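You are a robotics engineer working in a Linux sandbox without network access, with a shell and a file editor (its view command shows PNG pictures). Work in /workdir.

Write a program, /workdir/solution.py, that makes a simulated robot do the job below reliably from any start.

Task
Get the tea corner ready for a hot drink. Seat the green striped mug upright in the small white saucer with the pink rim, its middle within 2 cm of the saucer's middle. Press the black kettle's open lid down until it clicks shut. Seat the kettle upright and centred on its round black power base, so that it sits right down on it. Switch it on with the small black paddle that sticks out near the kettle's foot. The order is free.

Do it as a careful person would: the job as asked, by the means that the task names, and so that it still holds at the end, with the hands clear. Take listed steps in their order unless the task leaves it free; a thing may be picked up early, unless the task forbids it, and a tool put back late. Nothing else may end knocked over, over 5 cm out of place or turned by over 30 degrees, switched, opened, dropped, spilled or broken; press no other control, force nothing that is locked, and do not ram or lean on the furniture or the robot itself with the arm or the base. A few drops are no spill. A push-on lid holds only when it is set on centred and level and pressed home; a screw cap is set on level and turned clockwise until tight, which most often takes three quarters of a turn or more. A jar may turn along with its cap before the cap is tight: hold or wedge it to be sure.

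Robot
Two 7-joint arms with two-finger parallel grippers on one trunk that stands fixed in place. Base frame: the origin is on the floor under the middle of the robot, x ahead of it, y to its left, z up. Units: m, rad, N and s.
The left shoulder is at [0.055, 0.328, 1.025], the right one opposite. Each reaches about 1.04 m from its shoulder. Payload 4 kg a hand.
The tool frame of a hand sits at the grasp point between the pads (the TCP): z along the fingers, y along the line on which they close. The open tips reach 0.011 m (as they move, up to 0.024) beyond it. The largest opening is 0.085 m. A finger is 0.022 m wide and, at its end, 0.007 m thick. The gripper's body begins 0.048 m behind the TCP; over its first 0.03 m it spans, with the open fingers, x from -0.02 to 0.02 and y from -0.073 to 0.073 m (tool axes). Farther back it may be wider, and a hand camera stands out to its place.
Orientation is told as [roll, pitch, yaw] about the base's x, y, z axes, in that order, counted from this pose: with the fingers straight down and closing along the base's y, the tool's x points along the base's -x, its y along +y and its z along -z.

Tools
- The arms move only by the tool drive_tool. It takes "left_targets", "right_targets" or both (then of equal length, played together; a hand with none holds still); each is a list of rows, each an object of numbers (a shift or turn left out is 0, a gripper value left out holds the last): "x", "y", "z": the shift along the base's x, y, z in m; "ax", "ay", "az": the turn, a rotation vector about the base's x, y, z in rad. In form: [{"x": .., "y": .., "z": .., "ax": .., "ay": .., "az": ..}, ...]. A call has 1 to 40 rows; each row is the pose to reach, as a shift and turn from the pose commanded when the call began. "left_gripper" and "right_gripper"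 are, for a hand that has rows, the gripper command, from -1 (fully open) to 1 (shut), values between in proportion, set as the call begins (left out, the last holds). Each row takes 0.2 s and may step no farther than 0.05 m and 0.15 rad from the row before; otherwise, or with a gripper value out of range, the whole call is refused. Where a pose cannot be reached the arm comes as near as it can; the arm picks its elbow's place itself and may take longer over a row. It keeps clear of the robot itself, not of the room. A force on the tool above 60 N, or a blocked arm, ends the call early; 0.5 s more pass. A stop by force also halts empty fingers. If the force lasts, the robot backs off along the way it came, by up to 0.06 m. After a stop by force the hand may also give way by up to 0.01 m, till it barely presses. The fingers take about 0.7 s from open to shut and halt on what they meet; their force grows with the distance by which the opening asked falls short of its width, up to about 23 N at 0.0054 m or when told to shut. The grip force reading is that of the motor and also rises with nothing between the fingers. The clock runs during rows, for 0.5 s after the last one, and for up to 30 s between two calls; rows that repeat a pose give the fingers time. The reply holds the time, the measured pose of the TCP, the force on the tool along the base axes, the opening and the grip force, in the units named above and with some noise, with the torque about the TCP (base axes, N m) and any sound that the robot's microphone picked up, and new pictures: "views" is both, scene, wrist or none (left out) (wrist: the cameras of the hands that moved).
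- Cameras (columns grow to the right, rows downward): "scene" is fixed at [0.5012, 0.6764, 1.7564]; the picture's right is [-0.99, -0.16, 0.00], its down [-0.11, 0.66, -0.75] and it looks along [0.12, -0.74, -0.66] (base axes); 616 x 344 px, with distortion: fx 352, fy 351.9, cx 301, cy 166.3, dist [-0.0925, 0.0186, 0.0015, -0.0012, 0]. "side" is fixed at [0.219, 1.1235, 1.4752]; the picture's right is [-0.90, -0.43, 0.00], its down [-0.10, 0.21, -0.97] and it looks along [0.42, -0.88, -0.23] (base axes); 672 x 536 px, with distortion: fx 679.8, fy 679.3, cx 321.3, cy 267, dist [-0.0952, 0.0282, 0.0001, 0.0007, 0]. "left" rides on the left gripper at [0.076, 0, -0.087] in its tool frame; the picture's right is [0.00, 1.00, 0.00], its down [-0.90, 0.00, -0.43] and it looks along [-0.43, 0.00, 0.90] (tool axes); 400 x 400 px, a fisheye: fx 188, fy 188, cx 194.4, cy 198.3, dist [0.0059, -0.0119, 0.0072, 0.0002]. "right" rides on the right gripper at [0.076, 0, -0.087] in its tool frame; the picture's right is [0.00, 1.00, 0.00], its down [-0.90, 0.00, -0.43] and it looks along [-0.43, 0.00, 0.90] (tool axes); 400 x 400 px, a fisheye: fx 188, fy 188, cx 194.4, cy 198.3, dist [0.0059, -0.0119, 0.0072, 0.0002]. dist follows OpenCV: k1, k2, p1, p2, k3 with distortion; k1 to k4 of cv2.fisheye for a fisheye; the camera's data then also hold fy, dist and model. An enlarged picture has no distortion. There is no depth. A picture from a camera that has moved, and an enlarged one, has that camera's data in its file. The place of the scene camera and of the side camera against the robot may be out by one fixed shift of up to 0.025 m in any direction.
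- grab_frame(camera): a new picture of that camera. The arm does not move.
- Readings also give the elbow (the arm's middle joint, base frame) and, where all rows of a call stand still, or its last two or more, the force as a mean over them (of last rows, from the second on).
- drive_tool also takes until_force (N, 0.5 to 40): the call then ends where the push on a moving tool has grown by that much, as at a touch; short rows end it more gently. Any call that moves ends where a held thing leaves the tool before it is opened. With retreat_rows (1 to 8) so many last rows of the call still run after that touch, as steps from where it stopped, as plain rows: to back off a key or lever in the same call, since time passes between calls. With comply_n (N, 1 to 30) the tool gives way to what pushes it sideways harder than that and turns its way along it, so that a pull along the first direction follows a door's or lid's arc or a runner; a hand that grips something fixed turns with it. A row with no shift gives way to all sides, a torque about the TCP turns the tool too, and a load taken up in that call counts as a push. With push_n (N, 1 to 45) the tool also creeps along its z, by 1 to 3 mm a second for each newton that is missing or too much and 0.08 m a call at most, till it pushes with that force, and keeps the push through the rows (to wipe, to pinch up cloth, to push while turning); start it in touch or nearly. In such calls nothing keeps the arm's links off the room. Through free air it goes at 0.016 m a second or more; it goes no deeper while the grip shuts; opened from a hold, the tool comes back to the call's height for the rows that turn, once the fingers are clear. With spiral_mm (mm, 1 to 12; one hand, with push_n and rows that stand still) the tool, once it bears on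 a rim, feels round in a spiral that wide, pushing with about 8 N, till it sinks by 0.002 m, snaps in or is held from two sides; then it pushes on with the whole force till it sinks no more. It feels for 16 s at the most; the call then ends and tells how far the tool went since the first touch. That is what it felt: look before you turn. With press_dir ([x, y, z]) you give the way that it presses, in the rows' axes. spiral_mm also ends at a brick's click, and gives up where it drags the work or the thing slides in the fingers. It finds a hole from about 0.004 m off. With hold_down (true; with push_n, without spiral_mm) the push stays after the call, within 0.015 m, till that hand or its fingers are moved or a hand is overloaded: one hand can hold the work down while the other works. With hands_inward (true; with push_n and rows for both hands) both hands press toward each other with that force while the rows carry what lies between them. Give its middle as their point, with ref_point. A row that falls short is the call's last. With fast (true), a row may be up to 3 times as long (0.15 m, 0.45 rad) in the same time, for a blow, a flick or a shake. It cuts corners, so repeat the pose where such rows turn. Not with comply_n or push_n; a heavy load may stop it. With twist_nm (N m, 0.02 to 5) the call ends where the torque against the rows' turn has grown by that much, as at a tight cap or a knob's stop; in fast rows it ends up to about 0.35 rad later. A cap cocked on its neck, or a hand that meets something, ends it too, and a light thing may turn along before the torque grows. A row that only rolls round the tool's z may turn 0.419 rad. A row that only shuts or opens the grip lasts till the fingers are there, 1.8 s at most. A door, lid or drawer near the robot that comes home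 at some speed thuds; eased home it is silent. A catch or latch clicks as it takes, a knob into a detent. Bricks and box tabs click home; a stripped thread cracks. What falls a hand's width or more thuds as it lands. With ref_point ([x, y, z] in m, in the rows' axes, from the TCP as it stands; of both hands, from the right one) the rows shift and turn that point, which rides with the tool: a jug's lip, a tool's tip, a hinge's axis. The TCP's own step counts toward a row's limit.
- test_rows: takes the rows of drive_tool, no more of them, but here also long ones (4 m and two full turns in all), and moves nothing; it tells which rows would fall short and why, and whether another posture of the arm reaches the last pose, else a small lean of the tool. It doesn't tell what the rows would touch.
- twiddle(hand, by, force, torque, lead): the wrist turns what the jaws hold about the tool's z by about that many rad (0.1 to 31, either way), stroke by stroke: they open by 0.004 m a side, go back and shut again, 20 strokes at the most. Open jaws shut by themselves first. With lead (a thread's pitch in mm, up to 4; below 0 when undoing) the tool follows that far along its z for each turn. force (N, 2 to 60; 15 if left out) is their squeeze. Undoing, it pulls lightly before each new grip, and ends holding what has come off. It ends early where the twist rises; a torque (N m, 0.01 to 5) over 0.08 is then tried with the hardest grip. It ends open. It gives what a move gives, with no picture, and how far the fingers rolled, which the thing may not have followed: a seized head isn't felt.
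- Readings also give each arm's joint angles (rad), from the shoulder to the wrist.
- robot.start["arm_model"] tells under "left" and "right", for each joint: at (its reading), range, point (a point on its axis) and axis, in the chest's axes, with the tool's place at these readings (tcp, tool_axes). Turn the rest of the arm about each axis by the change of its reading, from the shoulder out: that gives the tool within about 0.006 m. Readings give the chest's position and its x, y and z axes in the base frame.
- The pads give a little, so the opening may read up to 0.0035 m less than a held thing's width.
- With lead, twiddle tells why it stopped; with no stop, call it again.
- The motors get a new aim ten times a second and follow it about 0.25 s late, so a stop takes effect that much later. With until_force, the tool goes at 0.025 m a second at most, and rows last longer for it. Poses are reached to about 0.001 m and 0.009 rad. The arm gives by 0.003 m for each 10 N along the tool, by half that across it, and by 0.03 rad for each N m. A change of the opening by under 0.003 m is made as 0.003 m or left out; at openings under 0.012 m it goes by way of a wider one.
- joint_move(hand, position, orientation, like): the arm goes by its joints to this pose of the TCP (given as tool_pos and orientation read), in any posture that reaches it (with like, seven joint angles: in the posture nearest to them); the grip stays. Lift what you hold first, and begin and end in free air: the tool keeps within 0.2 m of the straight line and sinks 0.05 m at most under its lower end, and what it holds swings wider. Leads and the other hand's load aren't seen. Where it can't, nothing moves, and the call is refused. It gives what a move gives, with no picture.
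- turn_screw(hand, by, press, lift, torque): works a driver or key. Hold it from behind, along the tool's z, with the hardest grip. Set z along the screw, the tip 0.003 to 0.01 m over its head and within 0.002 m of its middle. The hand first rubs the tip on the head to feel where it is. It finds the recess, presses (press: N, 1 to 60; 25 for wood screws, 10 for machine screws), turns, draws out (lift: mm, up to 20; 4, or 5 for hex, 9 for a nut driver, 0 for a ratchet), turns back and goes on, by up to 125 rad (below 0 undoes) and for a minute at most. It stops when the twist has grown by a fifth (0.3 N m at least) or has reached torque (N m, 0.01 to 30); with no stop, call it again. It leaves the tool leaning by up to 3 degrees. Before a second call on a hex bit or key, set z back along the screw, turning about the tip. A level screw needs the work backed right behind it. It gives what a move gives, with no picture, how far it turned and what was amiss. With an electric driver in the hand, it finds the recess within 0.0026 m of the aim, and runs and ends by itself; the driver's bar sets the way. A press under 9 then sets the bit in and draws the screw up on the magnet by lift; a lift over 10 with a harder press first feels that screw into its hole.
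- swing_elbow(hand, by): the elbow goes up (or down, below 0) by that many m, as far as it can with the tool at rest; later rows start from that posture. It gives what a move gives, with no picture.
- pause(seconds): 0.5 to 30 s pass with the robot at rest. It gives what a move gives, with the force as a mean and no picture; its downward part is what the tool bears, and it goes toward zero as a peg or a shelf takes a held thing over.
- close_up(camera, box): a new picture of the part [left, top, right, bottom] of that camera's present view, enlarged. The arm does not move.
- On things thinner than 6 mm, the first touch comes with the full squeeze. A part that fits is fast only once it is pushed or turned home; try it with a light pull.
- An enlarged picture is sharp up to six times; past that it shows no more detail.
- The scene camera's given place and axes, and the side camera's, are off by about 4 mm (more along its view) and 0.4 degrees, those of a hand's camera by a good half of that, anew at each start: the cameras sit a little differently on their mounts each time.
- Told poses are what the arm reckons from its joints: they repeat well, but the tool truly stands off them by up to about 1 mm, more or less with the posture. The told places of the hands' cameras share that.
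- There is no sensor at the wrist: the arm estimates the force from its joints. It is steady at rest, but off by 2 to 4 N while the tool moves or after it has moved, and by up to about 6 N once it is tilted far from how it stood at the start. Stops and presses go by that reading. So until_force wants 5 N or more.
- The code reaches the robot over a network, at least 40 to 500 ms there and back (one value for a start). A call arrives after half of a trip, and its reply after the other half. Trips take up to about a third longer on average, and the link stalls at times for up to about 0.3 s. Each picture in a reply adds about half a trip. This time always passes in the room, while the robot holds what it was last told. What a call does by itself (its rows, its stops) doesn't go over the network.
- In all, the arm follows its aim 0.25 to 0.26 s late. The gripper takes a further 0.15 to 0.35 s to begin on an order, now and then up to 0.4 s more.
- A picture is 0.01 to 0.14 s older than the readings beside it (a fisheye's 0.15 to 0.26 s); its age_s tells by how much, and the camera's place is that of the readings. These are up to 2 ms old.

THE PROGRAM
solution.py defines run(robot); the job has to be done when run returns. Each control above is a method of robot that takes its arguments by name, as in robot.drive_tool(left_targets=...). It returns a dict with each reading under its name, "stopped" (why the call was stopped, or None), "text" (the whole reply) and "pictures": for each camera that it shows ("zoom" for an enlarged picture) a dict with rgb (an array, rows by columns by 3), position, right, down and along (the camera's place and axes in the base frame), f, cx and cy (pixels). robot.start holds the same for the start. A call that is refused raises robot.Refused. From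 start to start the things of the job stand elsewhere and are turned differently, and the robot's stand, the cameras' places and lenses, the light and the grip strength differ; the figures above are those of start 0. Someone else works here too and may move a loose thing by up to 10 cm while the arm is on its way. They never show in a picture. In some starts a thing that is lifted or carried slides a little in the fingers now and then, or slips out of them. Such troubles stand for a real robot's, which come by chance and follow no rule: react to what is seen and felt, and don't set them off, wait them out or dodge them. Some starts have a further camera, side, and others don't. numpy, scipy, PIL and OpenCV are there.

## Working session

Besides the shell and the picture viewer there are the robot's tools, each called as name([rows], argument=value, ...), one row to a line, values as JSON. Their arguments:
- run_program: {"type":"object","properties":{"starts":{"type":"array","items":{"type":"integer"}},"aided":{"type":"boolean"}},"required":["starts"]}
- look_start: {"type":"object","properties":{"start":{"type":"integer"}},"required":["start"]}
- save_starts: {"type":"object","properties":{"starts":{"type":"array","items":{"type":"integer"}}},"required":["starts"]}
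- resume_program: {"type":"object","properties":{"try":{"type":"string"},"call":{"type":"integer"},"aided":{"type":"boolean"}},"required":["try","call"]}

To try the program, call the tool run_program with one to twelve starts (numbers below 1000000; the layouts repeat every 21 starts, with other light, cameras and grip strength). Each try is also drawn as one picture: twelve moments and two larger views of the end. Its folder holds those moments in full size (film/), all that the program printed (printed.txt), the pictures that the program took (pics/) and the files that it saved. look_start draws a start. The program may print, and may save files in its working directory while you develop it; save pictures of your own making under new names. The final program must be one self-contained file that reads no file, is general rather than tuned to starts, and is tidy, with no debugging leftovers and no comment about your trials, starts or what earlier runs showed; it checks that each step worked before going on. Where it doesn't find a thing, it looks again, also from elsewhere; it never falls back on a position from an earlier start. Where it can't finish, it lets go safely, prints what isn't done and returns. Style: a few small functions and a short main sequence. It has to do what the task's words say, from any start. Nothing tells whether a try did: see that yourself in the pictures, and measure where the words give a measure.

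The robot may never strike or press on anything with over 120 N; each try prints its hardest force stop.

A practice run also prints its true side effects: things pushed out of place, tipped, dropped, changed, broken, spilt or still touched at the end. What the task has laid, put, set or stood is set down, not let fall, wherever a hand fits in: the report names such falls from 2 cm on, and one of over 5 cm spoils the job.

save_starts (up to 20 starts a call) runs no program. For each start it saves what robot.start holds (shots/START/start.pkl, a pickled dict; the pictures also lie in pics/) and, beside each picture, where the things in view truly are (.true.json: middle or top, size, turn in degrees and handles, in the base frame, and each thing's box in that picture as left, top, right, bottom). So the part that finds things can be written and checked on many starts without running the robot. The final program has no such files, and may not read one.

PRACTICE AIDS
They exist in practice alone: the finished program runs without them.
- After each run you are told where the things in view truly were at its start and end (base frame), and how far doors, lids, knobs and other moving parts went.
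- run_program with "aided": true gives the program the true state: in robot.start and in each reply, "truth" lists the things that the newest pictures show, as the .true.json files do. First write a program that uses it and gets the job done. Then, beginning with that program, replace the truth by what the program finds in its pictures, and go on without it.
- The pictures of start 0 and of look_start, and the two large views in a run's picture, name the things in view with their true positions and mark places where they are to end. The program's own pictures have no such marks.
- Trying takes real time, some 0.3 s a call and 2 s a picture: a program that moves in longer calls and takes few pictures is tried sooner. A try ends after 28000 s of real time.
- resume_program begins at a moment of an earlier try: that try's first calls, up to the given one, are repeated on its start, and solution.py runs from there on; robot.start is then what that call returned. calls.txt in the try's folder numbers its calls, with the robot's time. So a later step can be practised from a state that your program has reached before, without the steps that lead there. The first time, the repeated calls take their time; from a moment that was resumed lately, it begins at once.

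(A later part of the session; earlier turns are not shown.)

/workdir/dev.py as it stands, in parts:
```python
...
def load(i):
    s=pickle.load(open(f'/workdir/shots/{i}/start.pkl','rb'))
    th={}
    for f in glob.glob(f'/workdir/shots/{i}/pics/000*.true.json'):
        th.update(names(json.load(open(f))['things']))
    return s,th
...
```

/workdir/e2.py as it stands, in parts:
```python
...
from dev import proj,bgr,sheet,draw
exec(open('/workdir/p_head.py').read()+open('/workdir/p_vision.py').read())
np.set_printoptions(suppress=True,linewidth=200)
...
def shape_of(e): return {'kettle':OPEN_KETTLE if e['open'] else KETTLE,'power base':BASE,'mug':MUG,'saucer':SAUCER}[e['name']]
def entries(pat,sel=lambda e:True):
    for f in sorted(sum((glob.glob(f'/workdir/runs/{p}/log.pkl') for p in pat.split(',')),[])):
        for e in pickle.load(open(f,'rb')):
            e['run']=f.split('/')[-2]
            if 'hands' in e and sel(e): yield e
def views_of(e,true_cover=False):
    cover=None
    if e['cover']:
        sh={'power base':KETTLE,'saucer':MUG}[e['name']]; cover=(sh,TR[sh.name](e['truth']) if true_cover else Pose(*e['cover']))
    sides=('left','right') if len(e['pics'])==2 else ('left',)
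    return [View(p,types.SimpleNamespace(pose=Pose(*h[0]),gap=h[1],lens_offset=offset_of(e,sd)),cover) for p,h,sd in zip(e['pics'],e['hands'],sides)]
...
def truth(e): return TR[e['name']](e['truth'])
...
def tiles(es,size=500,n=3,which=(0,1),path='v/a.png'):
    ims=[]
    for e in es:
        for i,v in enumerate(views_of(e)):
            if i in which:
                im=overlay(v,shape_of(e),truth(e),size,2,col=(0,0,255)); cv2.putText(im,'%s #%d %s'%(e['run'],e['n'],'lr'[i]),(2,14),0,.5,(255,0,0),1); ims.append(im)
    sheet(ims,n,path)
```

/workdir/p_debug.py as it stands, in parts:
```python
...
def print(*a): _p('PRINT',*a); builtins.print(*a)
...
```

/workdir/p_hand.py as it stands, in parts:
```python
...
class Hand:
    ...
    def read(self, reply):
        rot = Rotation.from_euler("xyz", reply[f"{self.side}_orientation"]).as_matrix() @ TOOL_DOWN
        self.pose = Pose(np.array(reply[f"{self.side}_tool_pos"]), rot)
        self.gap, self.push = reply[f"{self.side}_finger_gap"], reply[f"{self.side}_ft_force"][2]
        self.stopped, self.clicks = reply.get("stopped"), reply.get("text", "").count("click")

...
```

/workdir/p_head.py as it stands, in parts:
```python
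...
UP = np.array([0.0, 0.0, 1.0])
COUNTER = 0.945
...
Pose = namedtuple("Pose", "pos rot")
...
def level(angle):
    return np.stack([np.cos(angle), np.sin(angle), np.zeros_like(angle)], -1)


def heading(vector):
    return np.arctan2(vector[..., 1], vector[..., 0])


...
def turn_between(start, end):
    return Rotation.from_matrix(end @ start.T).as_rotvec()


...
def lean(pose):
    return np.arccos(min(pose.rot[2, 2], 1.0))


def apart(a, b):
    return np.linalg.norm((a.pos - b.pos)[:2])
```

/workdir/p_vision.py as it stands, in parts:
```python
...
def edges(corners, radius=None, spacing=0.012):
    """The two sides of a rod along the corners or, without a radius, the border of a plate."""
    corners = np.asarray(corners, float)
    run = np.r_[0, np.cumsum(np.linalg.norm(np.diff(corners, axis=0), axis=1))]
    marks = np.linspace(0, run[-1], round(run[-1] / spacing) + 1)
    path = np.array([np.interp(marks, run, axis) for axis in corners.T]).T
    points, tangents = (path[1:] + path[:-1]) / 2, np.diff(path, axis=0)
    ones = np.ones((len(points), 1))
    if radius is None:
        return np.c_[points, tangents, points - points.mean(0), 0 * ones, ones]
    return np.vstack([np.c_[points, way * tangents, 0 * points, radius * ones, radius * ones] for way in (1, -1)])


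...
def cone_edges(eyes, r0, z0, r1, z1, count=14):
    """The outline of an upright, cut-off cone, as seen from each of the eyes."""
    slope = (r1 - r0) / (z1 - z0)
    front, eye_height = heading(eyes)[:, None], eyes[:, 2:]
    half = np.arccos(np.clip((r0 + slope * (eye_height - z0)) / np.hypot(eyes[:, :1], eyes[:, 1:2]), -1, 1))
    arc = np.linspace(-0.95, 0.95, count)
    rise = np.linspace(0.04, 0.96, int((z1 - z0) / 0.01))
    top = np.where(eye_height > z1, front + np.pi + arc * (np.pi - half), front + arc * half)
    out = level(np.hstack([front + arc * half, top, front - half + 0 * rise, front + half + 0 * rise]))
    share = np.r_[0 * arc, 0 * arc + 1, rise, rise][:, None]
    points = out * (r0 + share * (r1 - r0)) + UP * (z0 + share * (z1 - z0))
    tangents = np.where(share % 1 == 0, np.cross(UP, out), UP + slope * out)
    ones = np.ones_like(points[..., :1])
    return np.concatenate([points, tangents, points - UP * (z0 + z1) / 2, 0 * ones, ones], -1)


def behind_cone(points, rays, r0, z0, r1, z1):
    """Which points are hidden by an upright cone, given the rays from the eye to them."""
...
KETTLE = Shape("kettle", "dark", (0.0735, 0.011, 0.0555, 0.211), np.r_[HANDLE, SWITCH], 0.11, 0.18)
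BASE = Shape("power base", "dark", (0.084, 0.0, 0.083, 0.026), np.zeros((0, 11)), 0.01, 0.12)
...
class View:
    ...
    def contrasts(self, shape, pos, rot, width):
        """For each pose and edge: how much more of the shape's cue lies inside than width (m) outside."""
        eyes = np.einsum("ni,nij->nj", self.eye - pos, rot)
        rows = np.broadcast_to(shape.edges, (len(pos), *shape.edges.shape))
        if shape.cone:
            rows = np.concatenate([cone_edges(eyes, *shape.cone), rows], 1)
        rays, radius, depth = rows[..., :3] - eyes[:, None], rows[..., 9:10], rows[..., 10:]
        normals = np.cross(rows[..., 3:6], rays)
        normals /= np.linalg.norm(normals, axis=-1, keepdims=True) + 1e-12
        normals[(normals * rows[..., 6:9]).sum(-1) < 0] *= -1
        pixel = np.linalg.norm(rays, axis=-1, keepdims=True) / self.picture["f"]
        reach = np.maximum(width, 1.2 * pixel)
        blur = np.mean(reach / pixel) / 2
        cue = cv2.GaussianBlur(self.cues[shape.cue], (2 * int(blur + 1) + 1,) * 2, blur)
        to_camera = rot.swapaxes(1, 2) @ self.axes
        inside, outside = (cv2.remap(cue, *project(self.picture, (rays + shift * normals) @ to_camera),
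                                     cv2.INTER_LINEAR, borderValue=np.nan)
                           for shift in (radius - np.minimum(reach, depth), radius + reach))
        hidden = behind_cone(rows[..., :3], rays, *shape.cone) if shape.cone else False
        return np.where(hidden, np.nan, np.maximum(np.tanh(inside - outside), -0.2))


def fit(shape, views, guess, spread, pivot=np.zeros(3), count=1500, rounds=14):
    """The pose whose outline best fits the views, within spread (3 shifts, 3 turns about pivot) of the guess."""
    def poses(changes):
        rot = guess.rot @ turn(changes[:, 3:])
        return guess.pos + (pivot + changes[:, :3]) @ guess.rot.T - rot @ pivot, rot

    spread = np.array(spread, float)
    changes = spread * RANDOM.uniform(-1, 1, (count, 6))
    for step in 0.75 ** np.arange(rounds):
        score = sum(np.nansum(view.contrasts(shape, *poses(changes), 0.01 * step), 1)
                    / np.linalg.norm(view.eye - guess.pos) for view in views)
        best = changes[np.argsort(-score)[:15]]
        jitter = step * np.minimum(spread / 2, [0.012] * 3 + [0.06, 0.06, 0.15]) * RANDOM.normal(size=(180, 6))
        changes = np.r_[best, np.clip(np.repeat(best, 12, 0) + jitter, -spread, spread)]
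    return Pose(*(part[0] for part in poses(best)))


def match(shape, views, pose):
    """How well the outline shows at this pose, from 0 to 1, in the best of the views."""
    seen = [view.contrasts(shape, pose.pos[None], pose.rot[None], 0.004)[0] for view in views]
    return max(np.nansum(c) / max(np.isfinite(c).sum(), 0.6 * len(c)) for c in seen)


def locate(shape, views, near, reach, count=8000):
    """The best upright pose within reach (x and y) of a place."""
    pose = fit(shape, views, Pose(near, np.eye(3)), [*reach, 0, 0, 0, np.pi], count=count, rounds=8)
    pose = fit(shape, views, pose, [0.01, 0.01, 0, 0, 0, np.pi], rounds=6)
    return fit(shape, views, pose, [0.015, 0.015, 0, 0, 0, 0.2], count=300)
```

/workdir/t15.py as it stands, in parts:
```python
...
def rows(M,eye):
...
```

View /workdir/v/a.png

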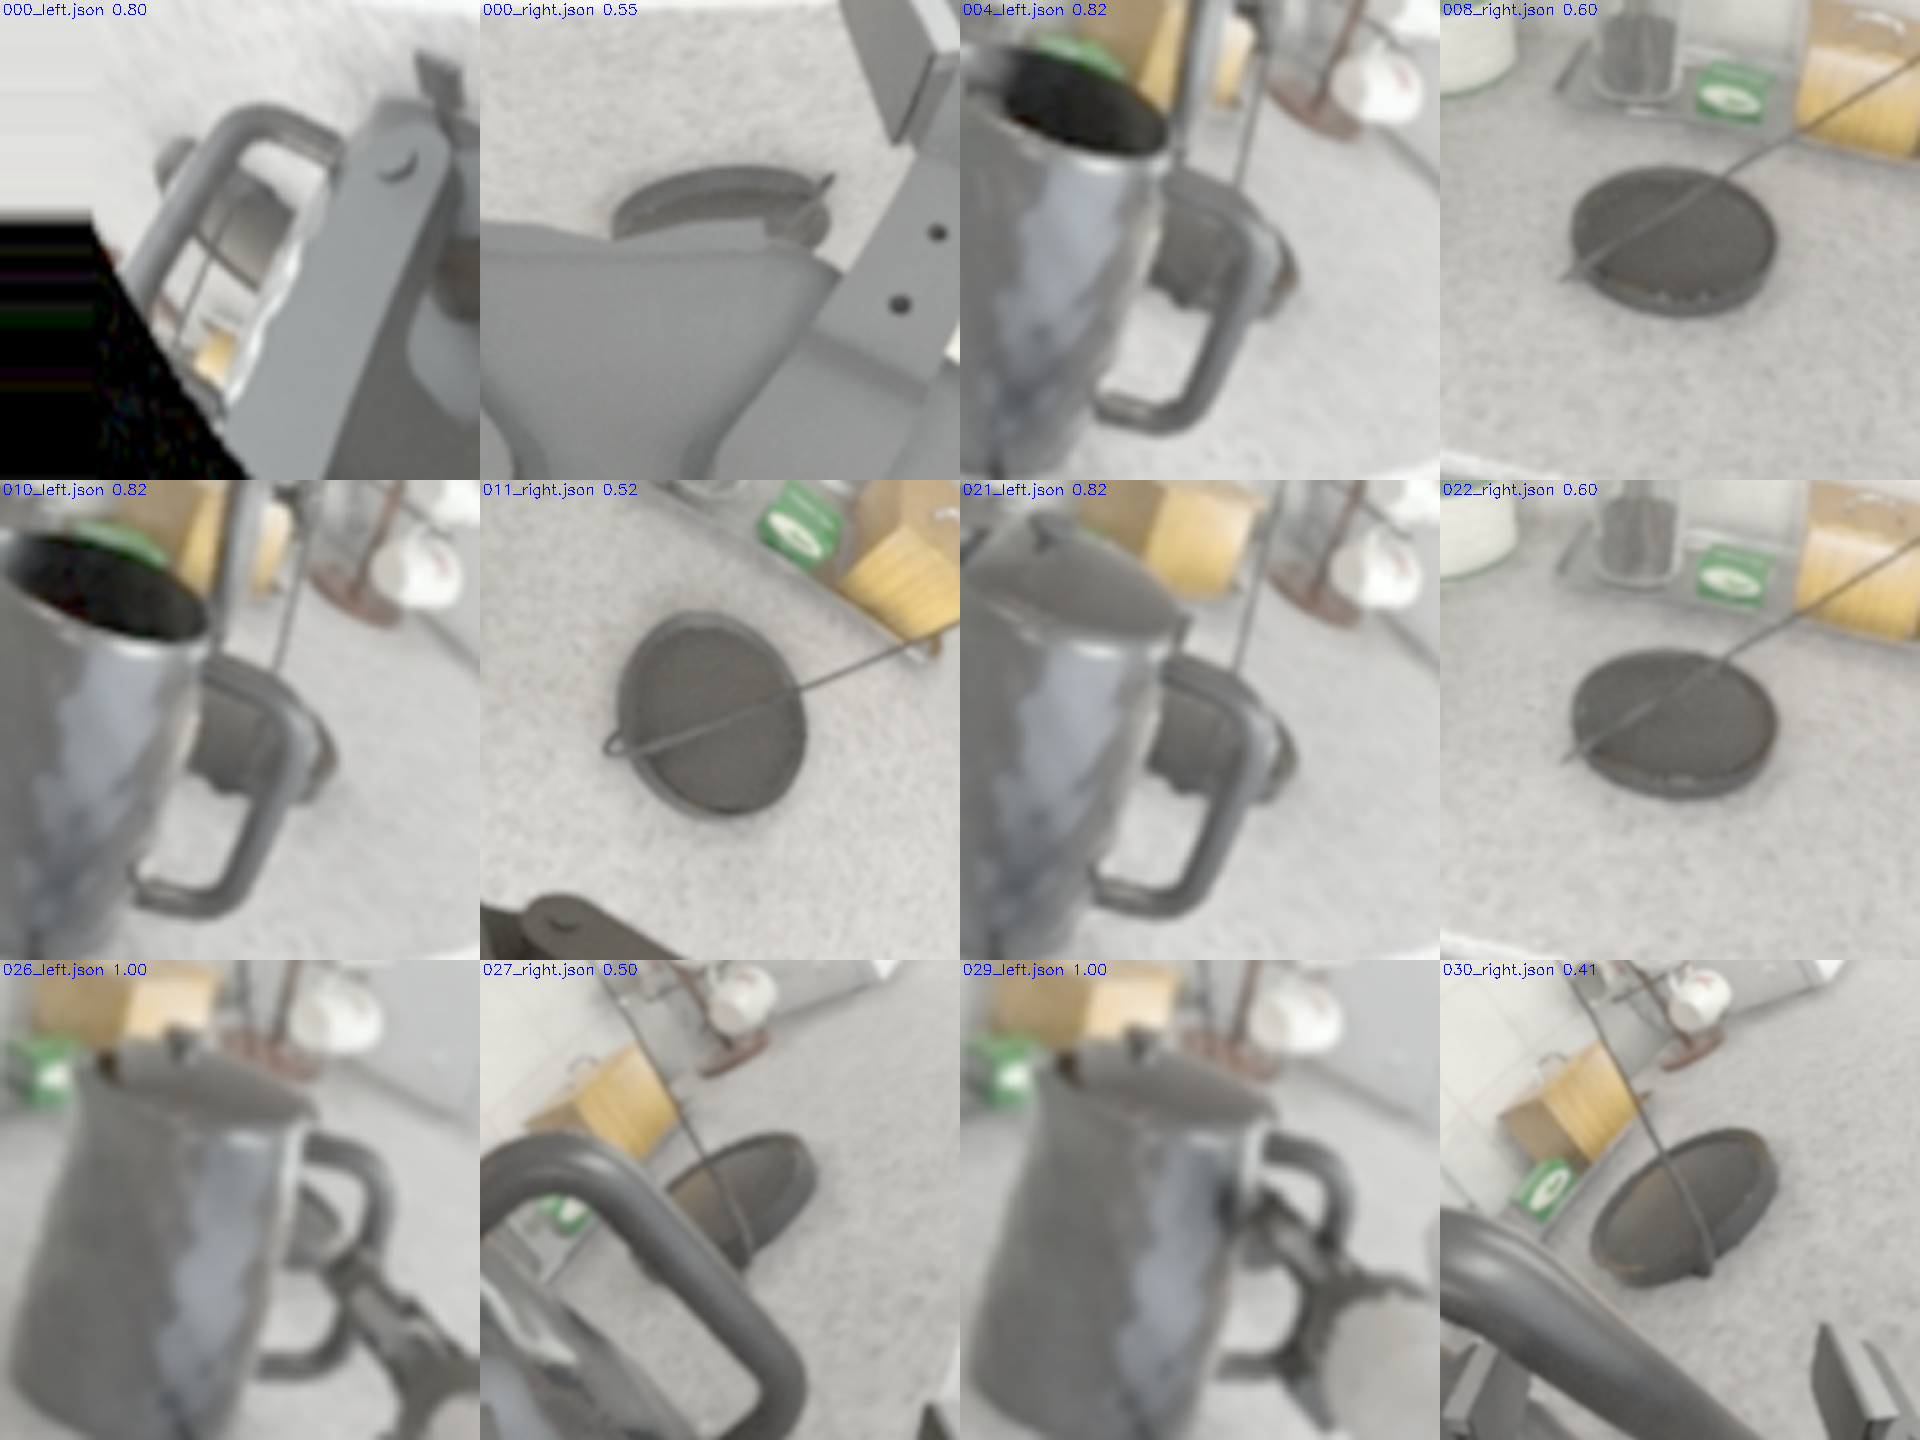

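```bash
cd /workdir && python3 - <<'E'
s=open('p_vision.py').read()
s=s.replace('''    points, tangents = (path[1:] + path[:-1]) / 2, np.diff(path, axis=0)
''','''    points, tangents = (path[1:] + path[:-1]) / 2, np.diff(path, axis=0) / marks[1]
''')
s=s.replace('''    tangents = np.where(share % 1 == 0, np.cross(UP, out), UP + slope * out)
''','''    tangents = np.where(share % 1 == 0, np.cross(UP, out) * np.where(share, 1, half[..., None] / 2), UP + slope * out)
''')
s=s.replace('''        normals = np.cross(rows[..., 3:6], rays)
        normals /= np.linalg.norm(normals, axis=-1, keepdims=True) + 1e-12
        normals[(normals * rows[..., 6:9]).sum(-1) < 0] *= -1
        pixel = np.linalg.norm(rays, axis=-1, keepdims=True) / self.picture["f"]
''','''        normals, distance = np.cross(rows[..., 3:6], rays), np.linalg.norm(rays, axis=-1, keepdims=True)
        breadth = np.linalg.norm(normals, axis=-1, keepdims=True) + 1e-12
        normals /= breadth
        normals[(normals * rows[..., 6:9]).sum(-1) < 0] *= -1
        pixel = distance / self.picture["f"]
''')
s=s.replace('''        hidden = behind_cone(rows[..., :3], rays, *shape.cone) if shape.cone else False
''','''        hidden = (breadth < 0.35 * distance)[..., 0]
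        if shape.cone:
            hidden |= behind_cone(rows[..., :3], rays, *shape.cone)
''')
open('p_vision.py','w').write(s)
E
cat > t21.py <<'E'
from e2 import *
R={}; rng=np.random.default_rng(1)
for e in entries(sys.argv[2] if len(sys.argv)>2 else '013*,014*',lambda e:e['name'] in sys.argv[1].split(',') and 'held' not in e['tag']):
    t=truth(e); sh=shape_of(e); vs=views_of(e)
    if lean(t)>.02: continue
    tag=e['name']+' '+e['tag'].split('/')[1][:8]+(' covered' if e['cover'] and apart(Pose(*e['cover']),t)<.06 else '')
    if e['at'] is not None:
        at=Pose(*e['at']); ok=apart(at,t)<.028
        q=locate(sh,vs,np.r_[at.pos[:2],t.pos[2]],(.03,.03),count=2000); m=match(sh,vs,q); d=apart(q,t)*1000
        R.setdefault(tag+(' near' if ok else ' FALSE'),[]).append((m,d))
        if ok and d>9 or not ok and m>.4 and d>9: print(e['run'],e['n'],tag,'ok' if ok else 'false','m %.2f d %.0f'%(m,d))
    else:
        a=level(rng.uniform(0,7))*.095; q=locate(sh,vs,t.pos+a,(.03,.03),count=2000); R.setdefault(e['name']+' shifted FALSE',[]).append((match(sh,vs,q),apart(q,t)*1000))
for k,v in sorted(R.items()):
    v=np.array(v); print('%-36s n %2d m'%(k,len(v)),np.percentile(v[:,0],[0,10,50,90,100]).round(2),'err',np.percentile(v[:,1],[50,90,100]).round(1))
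E
export OMP_NUM_THREADS=1; (python3 t21.py "kettle,saucer" > v/o1.txt &  python3 t21.py "mug,power base" > v/o2.txt; wait); cat v/o1.txt v/o2.txt
```

```text
014_start23 129 saucer spot covered ok m 0.54 d 10
014_start29 155 saucer spot covered ok m 0.54 d 11
014_start29 209 saucer spot covered ok m 0.54 d 10
014_start29 219 saucer spot covered ok m 0.54 d 10
014_start33 107 saucer spot ok m 0.97 d 11
014_start33 117 saucer spot covered ok m 0.95 d 11
kettle approach near                 n 26 m [0.47 0.62 0.68 0.83 0.86] err [2.1 3.8 4.6]
kettle check_se near                 n  5 m [0.67 0.7  0.75 0.77 0.77] err [2.9 3.7 4.3]
kettle find near                     n 18 m [0.55 0.62 0.67 0.73 0.81] err [2.2 4.3 6.6]
kettle shifted FALSE                 n 49 m [0.11 0.21 0.33 0.45 0.56] err [ 72.9 111.9 125.8]
saucer check_se covered FALSE        n  3 m [0.1  0.11 0.17 0.17 0.17] err [122.9 124.8 125.2]
saucer check_se covered near         n  8 m [0.54 0.58 0.65 0.74 0.82] err [1.2 2.9 3.4]
saucer check_se near                 n  1 m [0.32 0.32 0.32 0.32 0.32] err [1.3 1.3 1.3]
saucer find covered FALSE            n  2 m [0.36 0.36 0.37 0.39 0.39] err [644.7 712.3 729.2]
saucer find covered near             n  2 m [0.59 0.62 0.71 0.8  0.83] err [3.2 4.6 4.9]
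saucer find near                     n  9 m [0.93 0.93 0.99 0.99 1.  ] err [1.5 5.6 5.8]
saucer shifted FALSE                 n 41 m [0.04 0.06 0.12 0.17 0.26] err [ 97.8 122.9 133.5]
saucer spot covered FALSE            n  8 m [0.09 0.1  0.15 0.19 0.22] err [127.9 165.3 174.2]
saucer spot covered near             n 13 m [0.42 0.45 0.92 0.99 0.99] err [ 7.2 10.9 11.5]
saucer spot near                     n  8 m [0.97 0.99 1.   1.   1.  ] err [ 1.9  8.4 11.4]Traceback (most recent call last):
  File "/workdir/t21.py", line 6, in <module>
    tag=e['name']+' '+e['tag'].split('/')[1][:8]+(' covered' if e['cover'] and apart(Pose(*e['cover']),t)<.06 else '')
                      ~~~~~~~~~~~~~~~~~~~^^^
IndexError: list index out of range
```

```bash
cd /workdir && sed -i "s|e\['tag'\].split('/')\[1\]\[:8\]|(e['tag']+'/own').split('/')[1][:8]|; s|and 'held' not in e\['tag'\]|and 'held' not in e['tag'] and '/' in e['tag']|" t21.py; export OMP_NUM_THREADS=1; (python3 t21.py "power base" > v/o1.txt &  python3 t21.py "mug" > v/o2.txt; wait); cat v/o1.txt v/o2.txt; grep -E "V .*saucer|grasp" runs/014_start33/log.txt | cut -c1-150
```

```text
014_start40 102 power base check_se covered ok m 0.46 d 16
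power base check_se covered FALSE    n  1 m [0.52 0.52 0.52 0.52 0.52] err [0.7 0.7 0.7]
power base check_se covered near     n  6 m [0.46 0.49 0.6  0.69 0.77] err [ 2.   9.7 15.8]
power base find covered near         n  2 m [0.86 0.86 0.87 0.88 0.88] err [4.5 4.6 4.6]
power base find near                 n 12 m [0.82 0.82 0.86 0.89 0.91] err [4.4 5.  5.1]
power base shifted FALSE             n 39 m [0.09 0.14 0.23 0.43 0.48] err [ 52.4 122.  138.5]
power base spot covered FALSE        n  6 m [0.13 0.14 0.26 0.38 0.39] err [102.9 145.5 182.8]
power base spot covered near         n 19 m [0.49 0.62 0.75 0.79 0.79] err [2.5 5.2 5.5]
014_start23 108 mug approach false m 0.43 d 69
014_start25 130 mug approach false m 0.41 d 74
014_start29 162 mug check_se false m 0.44 d 71
mug approach FALSE                   n  5 m [0.27 0.29 0.38 0.42 0.43] err [69.4 76.3 77.8]
mug approach near                    n 13 m [0.72 0.78 0.87 0.92 0.93] err [1.1 2.2 2.5]
mug check_se FALSE                   n  1 m [0.44 0.44 0.44 0.44 0.44] err [71.5 71.5 71.5]
mug check_se near                    n  9 m [0.67 0.71 0.91 0.96 0.96] err [1.6 2.1 2.5]
mug find FALSE                       n  3 m [0.16 0.19 0.31 0.33 0.33] err [ 76.  102.2 108.8]
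mug find near                        n 11 m [0.69 0.71 0.74 0.8  0.83] err [2.4 3.3 6.1]
mug shifted FALSE                    n 34 m [0.09 0.12 0.22 0.34 0.42] err [ 74.2  81.1 130.2]
89 #41 r d grasp [ 0.541 -0.097  1.069] F [-4.  1. -2.] gap 0.0384 q [-0.3  0.8 -0.3  1.4  2.1 -1.5 -0.4] 
150   V find/spot wide #90 saucer [0.586 0.138 0.945] yaw -174 lean 0.0 m 0.65 0.32 ERR [ 4. -3.  0.]
150   V find/spot near #92 saucer [0.583 0.138 0.945] yaw 30 lean 0.0 m 1.00z 0.93z ERR [ 1. -3.  0.]
171 #100 l d grasp [0.787 0.367 1.013] F [-1. -2.  1.] gap 0.0752 q [-0.1  0.6 -0.   1.4 -0.1  0.5  0.2] 
177   V spot wide #105 saucer [0.584 0.139 0.945] yaw 34 lean 0.0 m 0.54 0.36 ERR [ 2. -2.  0.]
177   V spot near #107 saucer [0.582 0.137 0.945] yaw -97 lean 0.0 m 0.54z 0.94z ERR [ 0. -4.  0.]
184   V spot wide #113 saucer [0.604 0.031 0.945] yaw 110 lean 0.0 m 0.05 -0.02 ERR [  22. -110.    0.]
184   V spot near #115 saucer [0.63  0.053 0.945] yaw -135 lean 0.0 m 0.01z 0.09z ERR [ 48. -88.   0.]
184   V spot near #117 saucer [0.582 0.136 0.945] yaw 63 lean 0.0 m 0.00z 0.95z ERR [-0. -5.  0.]
194   V check_seated/check_seated/spot wide #126 saucer [0.583 0.14  0.945] yaw -36 lean 0.0 m 0.59 0.05 ERR [ 1. -1.  0.]
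194   V check_seated/check_seated/spot near #128 saucer [0.583 0.14  0.945] yaw 104 lean 0.0 m 0.63z 0.36z ERR [ 1. -1.  0.]
```

```bash
cd /workdir && sed -i 's|/ np.linalg.norm(view.eye - guess.pos) for|/ np.linalg.norm(view.eye - guess.pos) ** 2 for|' p_vision.py && cat > t20.py <<'E'
from e2 import *
es=[e for e in entries('014_start40',lambda e:e['n'] in(102,104,86))]+[e for e in entries('014_start33',lambda e:e['n'] in(107,))]
for e in es:
    vs=views_of(e); t=truth(e); print(e['n'],e['name'],[round(match(shape_of(e),[v],t),2) for v in vs], e['at'] and (np.array(e['at'][0])-t.pos).round(3))
tiles(es,480,4,(0,1))
E
python3 t20.py; grep -E "V |SEATED" runs/014_start40/log.txt | sed -n 10,42p | cut -c1-160
```

```text
86 power base [np.float32(0.53), np.float32(0.0)] None
102 power base [np.float32(0.52), np.float32(0.24)] [0.004 0.006 0.   ]
107 saucer [np.float32(0.51), np.float64(0.12)] [ 0.002 -0.002  0.   ]
79   V approach/spot near #39 kettle [ 0.596 -0.078  0.945] yaw -179 lean 0.0 m 0.66z 0.70 ERR [1. 2. 0.] [0. 0. 1.]
92   V held #44 kettle [ 0.606 -0.074  1.   ] yaw -178 lean 4.3 m 0.53z 0.25 ERR [ 3. -1.  3.] [-0. -1.  2.]
95   V held #47 kettle [ 0.668 -0.23   0.991] yaw 171 lean 1.0 m 0.58z 0.28 ERR [3. 1. 2.] [ 1. -1.  2.]
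106   V held #52 kettle [ 0.737 -0.406  0.989] yaw 160 lean 1.5 m 0.56z 0.28 ERR [4. 2. 2.] [ 1. -0.  1.]
106   V spot wide #54 power base [ 0.739 -0.419  0.945] yaw 148 lean 0.0 m 0.64 0.00 ERR [ 4. -3.  0.]
106   V spot near #56 power base [ 0.736 -0.418  0.945] yaw -150 lean 0.0 m 0.68z 0.00z ERR [ 1. -2.  0.]
109   V held #59 kettle [ 0.736 -0.421  0.974] yaw 160 lean 0.8 m 0.54z 0.25 ERR [ 4. -3.  3.] [ 0. -1. -0.]
109   V spot wide #61 power base [ 0.738 -0.414  0.945] yaw -25 lean 0.0 m 0.63 0.10 ERR [3. 2. 0.]
109   V spot near #63 power base [ 0.739 -0.414  0.945] yaw 129 lean 0.0 m 0.75z 0.10z ERR [4. 2. 0.]
113   V held #66 kettle [ 0.742 -0.409  0.973] yaw 162 lean 0.3 m 0.53z 0.27 ERR [4. 1. 1.] [ 0. -0.  1.]
113   V spot wide #68 power base [ 0.778 -0.283  0.945] yaw -105 lean 0.0 m 0.03 0.28 ERR [ 43. 133.   0.]
113   V spot near #70 power base [ 0.77  -0.299  0.945] yaw 154 lean 0.0 m 0.05z 0.28z ERR [ 35. 117.   0.]
113   V spot near #72 power base [ 0.737 -0.414  0.945] yaw -98 lean 0.0 m 0.66z 0.00z ERR [2. 2. 0.]
117   V held #75 kettle [ 0.735 -0.414  0.974] yaw 159 lean 1.0 m 0.53z 0.24 ERR [3. 0. 2.] [ 1. -0.  1.]
117   V spot wide #77 power base [ 0.762 -0.31   0.945] yaw 103 lean 0.0 m 0.05 0.16 ERR [ 27. 106.   0.]
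117   V spot near #79 power base [ 0.77  -0.305  0.945] yaw 156 lean 0.0 m 0.04z 0.23z ERR [ 35. 111.   0.]
117   V spot near #81 power base [ 0.739 -0.413  0.945] yaw 113 lean 0.0 m 0.75z 0.00z ERR [4. 3. 0.]
121   V held #84 kettle [ 0.74  -0.412  0.973] yaw 160 lean 0.2 m 0.53z 0.24 ERR [4. 1. 2.] [ 1. -0.  1.]
121   V spot wide #86 power base [ 0.771 -0.302  0.945] yaw 162 lean 0.0 m 0.02 0.25 ERR [ 36. 114.   0.]
121   V spot near #88 power base [ 0.776 -0.302  0.945] yaw 64 lean 0.0 m 0.09z 0.27z ERR [ 41. 114.   0.]
121   V spot near #90 power base [ 0.739 -0.414  0.945] yaw -119 lean 0.0 m 0.68z 0.00z ERR [4. 2. 0.]
134   V check_seated/check_seated/spot wide #96 kettle [ 0.74  -0.413  0.961] yaw 160 lean 0.0 m 0.51 0.67 ERR [2. 0. 0.] [0. 0. 0.]
134   V check_seated/check_seated/spot near #98 kettle [ 0.74  -0.412  0.961] yaw 160 lean 0.0 m 0.52z 0.67 ERR [3. 1. 0.] [0. 0. 0.]
134   V check_seated/check_seated/spot wide #100 power base [ 0.739 -0.41   0.945] yaw 34 lean 0.0 m 0.41 0.28 ERR [4. 6. 0.]
134   V check_seated/check_seated/spot near #102 power base [ 0.738 -0.41   0.945] yaw -22 lean 0.0 m 0.63z 0.38z ERR [3. 6. 0.]
134   SEATED kettle off 3.2 TRUE off 3.8 z 16.0 lean 0.0
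158   V find/spot wide #110 mug [0.561 0.324 0.945] yaw 177 lean 0.0 m 0.46 0.26 ERR [2. 1. 0.] [ 0.  0. -3.] tilt 0
158   V find/spot near #112 mug [0.559 0.323 0.945] yaw 177 lean 0.0 m 0.75z 0.21z ERR [ 1. -0.  0.] [ 0.  0. -3.] tilt 0
158   V find/spot wide #114 saucer [0.748 0.061 0.945] yaw 119 lean 0.0 m 0.11 0.43 ERR [ 2. 11.  0.]
158   V find/spot near #116 saucer [0.747 0.052 0.945] yaw 93 lean 0.0 m 0.98z 0.30z ERR [1. 2. 0.]
169   V approach/spot wide #120 mug [0.56  0.324 0.945] yaw -180 lean 0.0 m 0.79 0.27 ERR [2. 1. 0.] [0. 0. 0.] tilt 0
169   V approach/spot near #122 mug [0.56  0.324 0.945] yaw -180 lean 0.0 m 0.80 0.18z ERR [2. 1. 0.] [0. 0. 0.] tilt 0
180   V held #126 mug [0.56  0.325 0.988] yaw -180 lean 0.5 m 0.60 ERR [0. 1. 3.] [0. 0. 0.] tilt 0
```

View /workdir/v/a.png

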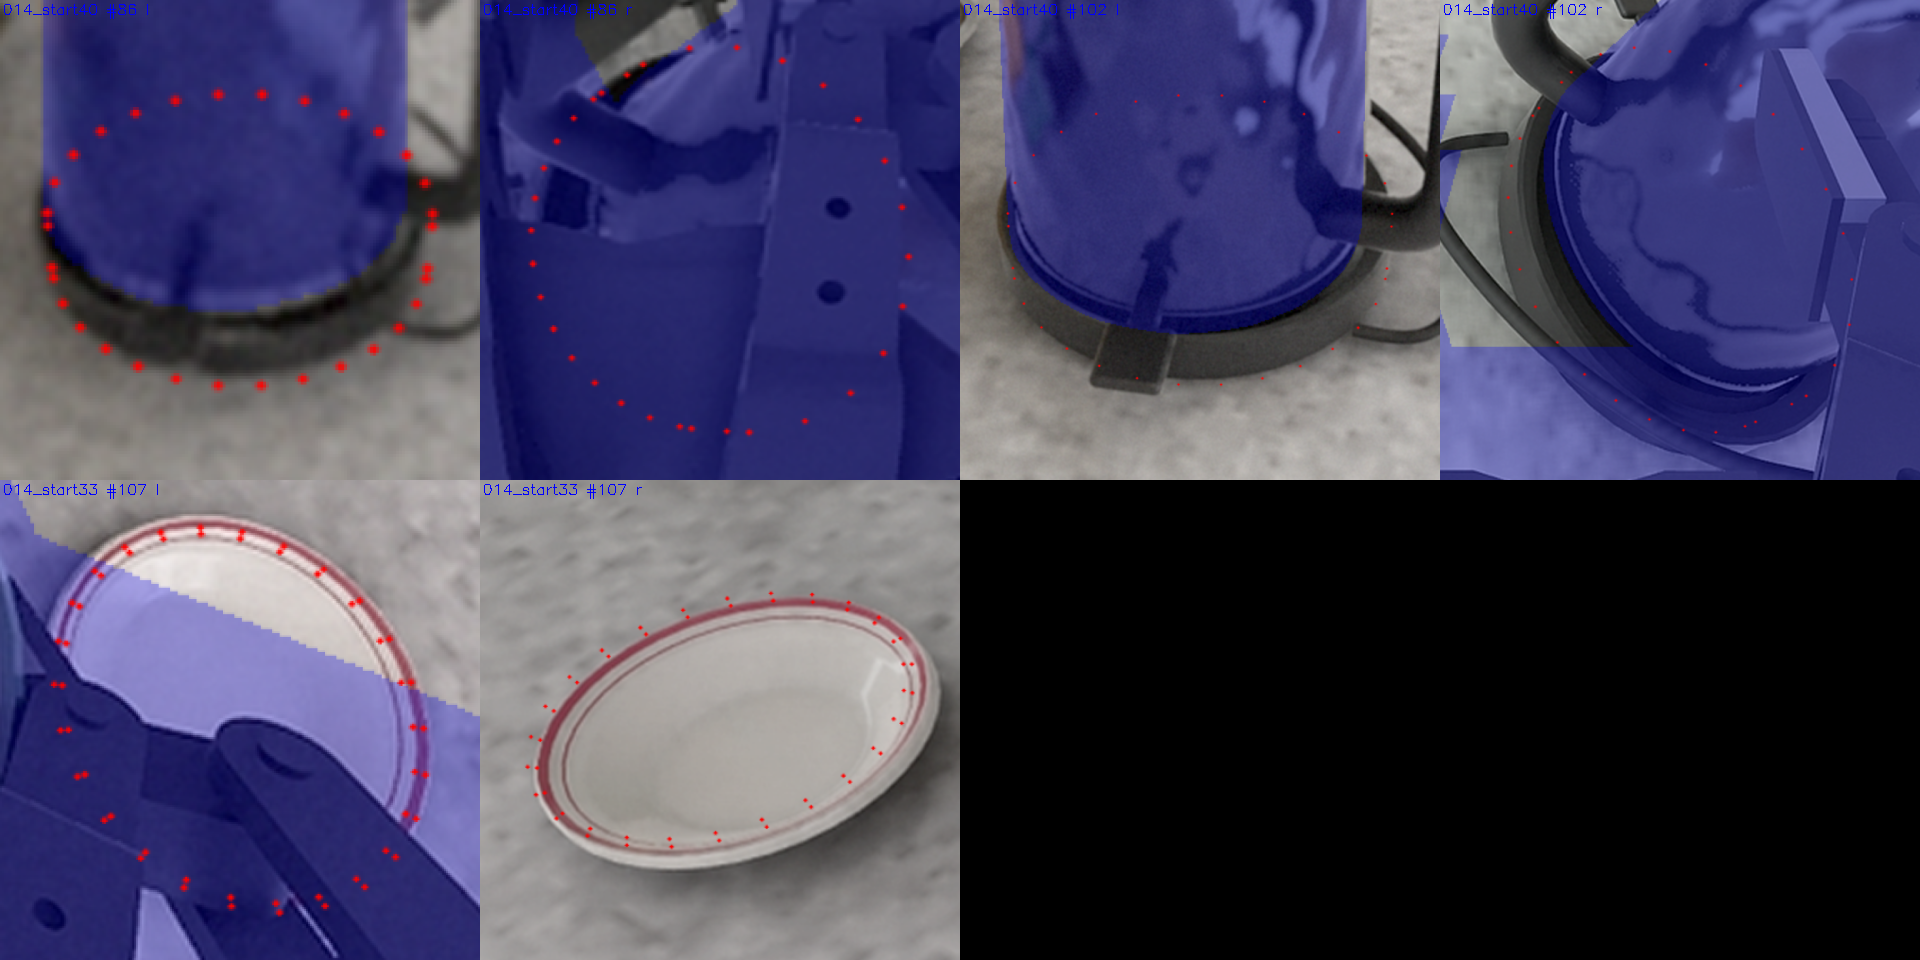

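```bash
cd /workdir && cat > t22.py <<'E'
from e2 import *
es=[e for e in entries('013*,014*',lambda e:e['name']=='power base' and e['at'] is not None)]
es=[(e,views_of(e),truth(e)) for e in es if apart(Pose(*e['at']),truth(e))<.02]
for cone in [(.084,0,.083,.026),(.085,.001,.085,.026),(.086,.002,.085,.026),(.085,.003,.084,.026),(.085,.003,.084,.028),(.085,0.001,.084,.028),(.084,.003,.084,.025),(.086,.004,.085,.026)]:
    sh=BASE._replace(cone=cone); r={}
    for e,vs,t in es:
        for j,v in enumerate(vs):
            q=fit(sh,[v],t,[.01,.01,0,0,0,0],count=200); m=match(sh,[v],q)
            if m>.55:
                u=level(heading(t.pos-v.eye)); r.setdefault((apart(Pose(*e['cover']),t)<.06,j),[]).append([m,(q.pos-t.pos)@u*1000,(q.pos-t.pos)@np.cross(UP,u)*1000])
    print(cone,' | '.join('%s n%d m %.2f along %.1f±%.1f side %.1f±%.1f'%(('cov' if k[0] else 'free')+'lr'[k[1]],len(v),*np.mean(v,0)[:2],np.std(v,0)[1],np.mean(v,0)[2],np.std(v,0)[2]) for k,v in sorted(r.items())))
E
cat > t23.py <<'E'
from e2 import *
es=pickle.load(open('v/k.pkl','rb')); B={}
for i,e in enumerate(es):
    t=truth(e)
    if e['open'] or 'held' in e['tag'] or t.pos[2]<COUNTER+.01: continue
    vs=views_of(e); at=Pose(*e['at']); q=locate(KETTLE,vs,np.r_[at.pos[:2],COUNTER+.016],(.03,.03),count=2000)
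    q2=fit(KETTLE,vs,q,[.03,.03,.015,.4,.4,.3],.11*UP,count=6000,rounds=16)
    print(i,e['run'][4:],e['tag'][:24],'true lean %.1f at %.0f'%(np.degrees(lean(t)),apart(at,t)*1000),*['| %s %s %.2f'%(((p.pos-t.pos)*1000).round(0),np.degrees(turn_between(t.rot,p.rot)).round(1),match(KETTLE,vs,p)) for p in(q,q2)])
E
export OMP_NUM_THREADS=1; (python3 t22.py > v/o1.txt &  python3 t23.py > v/o2.txt; wait); cat v/o1.txt v/o2.txt
```

```text
(0.084, 0, 0.083, 0.026) freel n5 m 0.72 along 1.4±3.6 side -0.5±1.6 | freer n12 m 0.85 along -1.1±3.6 side -0.5±2.1 | covl n24 m 0.70 along -0.2±1.8 side 1.0±2.3 | covr n2 m 0.87 along -4.5±0.1 side -0.6±0.1
(0.085, 0.001, 0.085, 0.026) freel n5 m 0.77 along -1.4±2.6 side 1.6±0.9 | freer n12 m 0.88 along -2.0±4.0 side -0.5±2.3 | covl n25 m 0.72 along 0.1±0.7 side 0.9±1.8 | covr n2 m 0.87 along -4.1±0.0 side 0.1±0.1
(0.086, 0.002, 0.085, 0.026) freel n5 m 0.77 along -0.6±2.4 side 1.6±0.8 | freer n12 m 0.88 along -2.0±4.3 side -0.6±2.3 | covl n25 m 0.72 along 0.5±0.9 side 1.1±1.8 | covr n2 m 0.88 along -3.2±0.2 side 0.3±0.2
(0.085, 0.003, 0.084, 0.026) freel n5 m 0.75 along -1.4±3.8 side 0.5±1.6 | freer n12 m 0.87 along -2.0±3.6 side -0.5±2.3 | covl n23 m 0.72 along -1.4±0.8 side 0.8±1.9 | covr n2 m 0.88 along -4.8±0.0 side -0.1±0.1
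(0.085, 0.003, 0.084, 0.028) freel n5 m 0.76 along -4.2±2.1 side 1.5±1.2 | freer n12 m 0.88 along -3.1±4.1 side -0.6±2.4 | covl n25 m 0.71 along -1.5±1.0 side 0.8±1.9 | covr n2 m 0.88 along -4.9±0.1 side 0.1±0.2
(0.085, 0.001, 0.084, 0.028) freel n5 m 0.77 along -3.1±2.6 side 1.4±1.3 | freer n12 m 0.88 along -3.0±4.5 side -0.5±2.4 | covl n26 m 0.70 along 0.3±0.8 side 0.5±1.7 | covr n2 m 0.88 along -4.2±0.0 side 0.1±0.2
(0.084, 0.003, 0.084, 0.025) freel n5 m 0.73 along -0.4±3.6 side -0.4±1.5 | freer n12 m 0.87 along -2.5±3.4 side -0.5±2.3 | covl n25 m 0.72 along -2.8±1.2 side 0.8±1.9 | covr n2 m 0.87 along -5.9±0.0 side -0.6±0.4
(0.086, 0.004, 0.085, 0.026) freel n5 m 0.75 along -1.9±3.8 side 1.4±1.3 | freer n12 m 0.88 along -2.2±3.8 side -0.6±2.4 | covl n24 m 0.73 along -1.3±0.9 side 1.3±1.9 | covr n2 m 0.88 along -4.3±0.0 side 0.1±0.2
9 start21 seat_kettle/check_seated true lean 0.0 at 5 | [2. 2. 0.] [0.  0.  0.6] 0.77 | [3. 2. 1.] [-0.3 -0.5  1. ] 0.77
10 start21 switch_on/approach/spot true lean 0.0 at 2 | [-2. -1.  0.] [ 0.   0.  -0.1] 0.63 | [-0. -1. -0.] [-0.4 -0.8  1. ] 0.64
22 start38 seat_kettle/check_seated true lean 0.0 at 3 | [-1.  3.  0.] [0.  0.  0.9] 0.76 | [-1.  5. -1.] [ 0.6 -0.2  0.7] 0.76
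23 start38 switch_on/approach/spot true lean 0.0 at 7 | [3. 1. 0.] [ 0.  0. -0.] 0.64 | [ 2.  2. -2.] [1.1 0.3 0.2] 0.64
41 start25 seat_kettle/find/spot true lean 20.8 at 27 | [-19.  17.  -8.] [17.5 11.2 -1.6] 0.46 | [2. 1. 5.] [ 0.4 -0.1  0.6] 0.67
42 start25 seat_kettle/find/spot true lean 20.8 at 112 | [-16.  71.  -8.] [15.1 14.5 20.4] 0.27 | [9. 7. 7.] [-1.8 -0.8  4.6] 0.58
43 start25 seat_kettle/find/spot true lean 20.8 at 39 | [-17.  23.  -8.] [17.6 11.  -2.8] 0.45 | [6. 5. 1.] [ 0.3 -0.9  0.7] 0.66
44 start25 seat_kettle/find/spot true lean 20.8 at 112 | [-7. 66. -8.] [15.1 14.4 19.9] 0.27 | [7. 6. 4.] [-0.1 -0.6  2.8] 0.62
45 start25 seat_kettle/approach/spo true lean 20.8 at 39 | [-36.  17.  -8.] [ 19.9   6.8 -28.8] 0.31 | [-13. -18.   4.] [ -5.9   1.  -12.3] 0.65
46 start25 seat_kettle/approach/spo true lean 20.8 at 14 | [-29.  41.  -8.] [15.  14.5 20.8] 0.26 | [3. 3. 4.] [-1.  -0.1  3.5] 0.75
47 start25 seat_kettle/find/spot true lean 20.8 at 27 | [-20.  16.  -8.] [17.6 11.1 -2.6] 0.48 | [2. 1. 5.] [ 0.3 -0.2  0.5] 0.65
48 start25 seat_kettle/find/spot true lean 20.8 at 33 | [-17.  23.  -8.] [17.6 11.  -3.1] 0.46 | [3. 2. 4.] [-0.  -0.1  0.6] 0.65
49 start25 seat_kettle/find/spot true lean 20.8 at 14 | [-17.  22.  -8.] [17.6 11.  -3.1] 0.46 | [4. 2. 3.] [ 0.4 -0.8 -0.2] 0.66
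50 start25 seat_kettle/approach/spo true lean 20.8 at 44 | [-33.  19.  -8.] [ 19.8   6.9 -28.3] 0.29 | [ -8. -14.   4.] [ -3.7  -1.5 -11.2] 0.66
51 start25 seat_kettle/approach/spo true lean 20.8 at 21 | [-28.  45.  -8.] [15.  14.5 20.5] 0.26 | [5. 4. 4.] [-0.6 -1.   3.4] 0.76
52 start25 switch_on/approach/spot true lean 20.8 at 12 | [-24.   8.  -8.] [ 18.3   9.8 -10.7] 0.36 | [-1. -2.  2.] [ 0.1  0.1 -1.8] 0.64
61 start26 seat_kettle/check_seated true lean 0.0 at 5 | [ 4. -0.  0.] [0.  0.  0.2] 0.67 | [ 5. -3. -0.] [-1.2 -0.8  0.2] 0.66
62 start26 switch_on/approach/spot true lean 0.0 at 5 | [1. 2. 0.] [ 0.   0.  -0.1] 0.65 | [ 2.  3. -2.] [1.3 0.4 0.6] 0.66
71 start29 seat_kettle/check_seated true lean 3.4 at 11 | [ 1. -9. -4.] [-3.4 -0.1 -5.9] 0.59 | [2. 1. 1.] [ 0.2 -0.9  0.7] 0.77
72 start29 seat_kettle/find/spot true lean 3.4 at 3 | [ 2. -3. -4.] [-3.3 -0.3  1.1] 0.60 | [ 0. -2.  1.] [-0.2 -0.4  0.5] 0.66
73 start29 seat_kettle/approach/spo true lean 3.4 at 8 | [ 5. -2. -4.] [-3.4 -0.2 -3.1] 0.63 | [3. 1. 1.] [ 0.4 -0.9  0.4] 0.81
74 start29 seat_kettle/find/spot true lean 3.6 at 5 | [ 1. -7. -4.] [-3.6 -0.2 -1.5] 0.59 | [-0. -1.  1.] [-0.1 -0.   1.4] 0.66
75 start29 seat_kettle/approach/spo true lean 3.6 at 9 | [ 4. -3. -4.] [-3.6 -0.1 -3.6] 0.61 | [3. 1. 2.] [ 0.1 -1.1  0.8] 0.79
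76 start29 switch_on/approach/spot true lean 3.7 at 7 | [ 1. -5. -4.] [-3.7 -0.1  0.3] 0.76 | [ 1. -1. -0.] [ 0.2 -0.4  0.3] 0.79
77 start29 switch_on/approach/spot true lean 3.7 at 6 | [ 1. -6. -4.] [-3.7 -0.1 -0.2] 0.74 | [ 1. -1. -0.] [-0.  -0.1  0.2] 0.77
78 start29 switch_on/approach/spot true lean 3.7 at 7 | [ 1. -6. -4.] [-3.7 -0.1 -0.1] 0.76 | [ 0. -2. -2.] [-1.2 -0.1 -0.1] 0.77
87 start33 seat_kettle/check_seated true lean 0.0 at 5 | [-0. -1.  0.] [0.  0.  0.7] 0.75 | [ 2. -1.  1.] [ 0.1 -0.8  1.5] 0.76
88 start33 switch_on/approach/spot true lean 0.0 at 5 | [-1. -3.  0.] [0.  0.  0.4] 0.70 | [-1. -3. -1.] [0.5 0.1 0.2] 0.70
100 start40 seat_kettle/check_seated true lean 0.0 at 2 | [ 2. -1.  0.] [ 0.   0.  -0.1] 0.75 | [ 4. -0.  1.] [ 0.1 -0.8  0.6] 0.76
101 start40 switch_on/approach/spot true lean 0.0 at 6 | [-0. -3.  0.] [ 0.   0.  -0.2] 0.63 | [ 1. -3.  2.] [-0.2 -0.4 -0.4] 0.63
```

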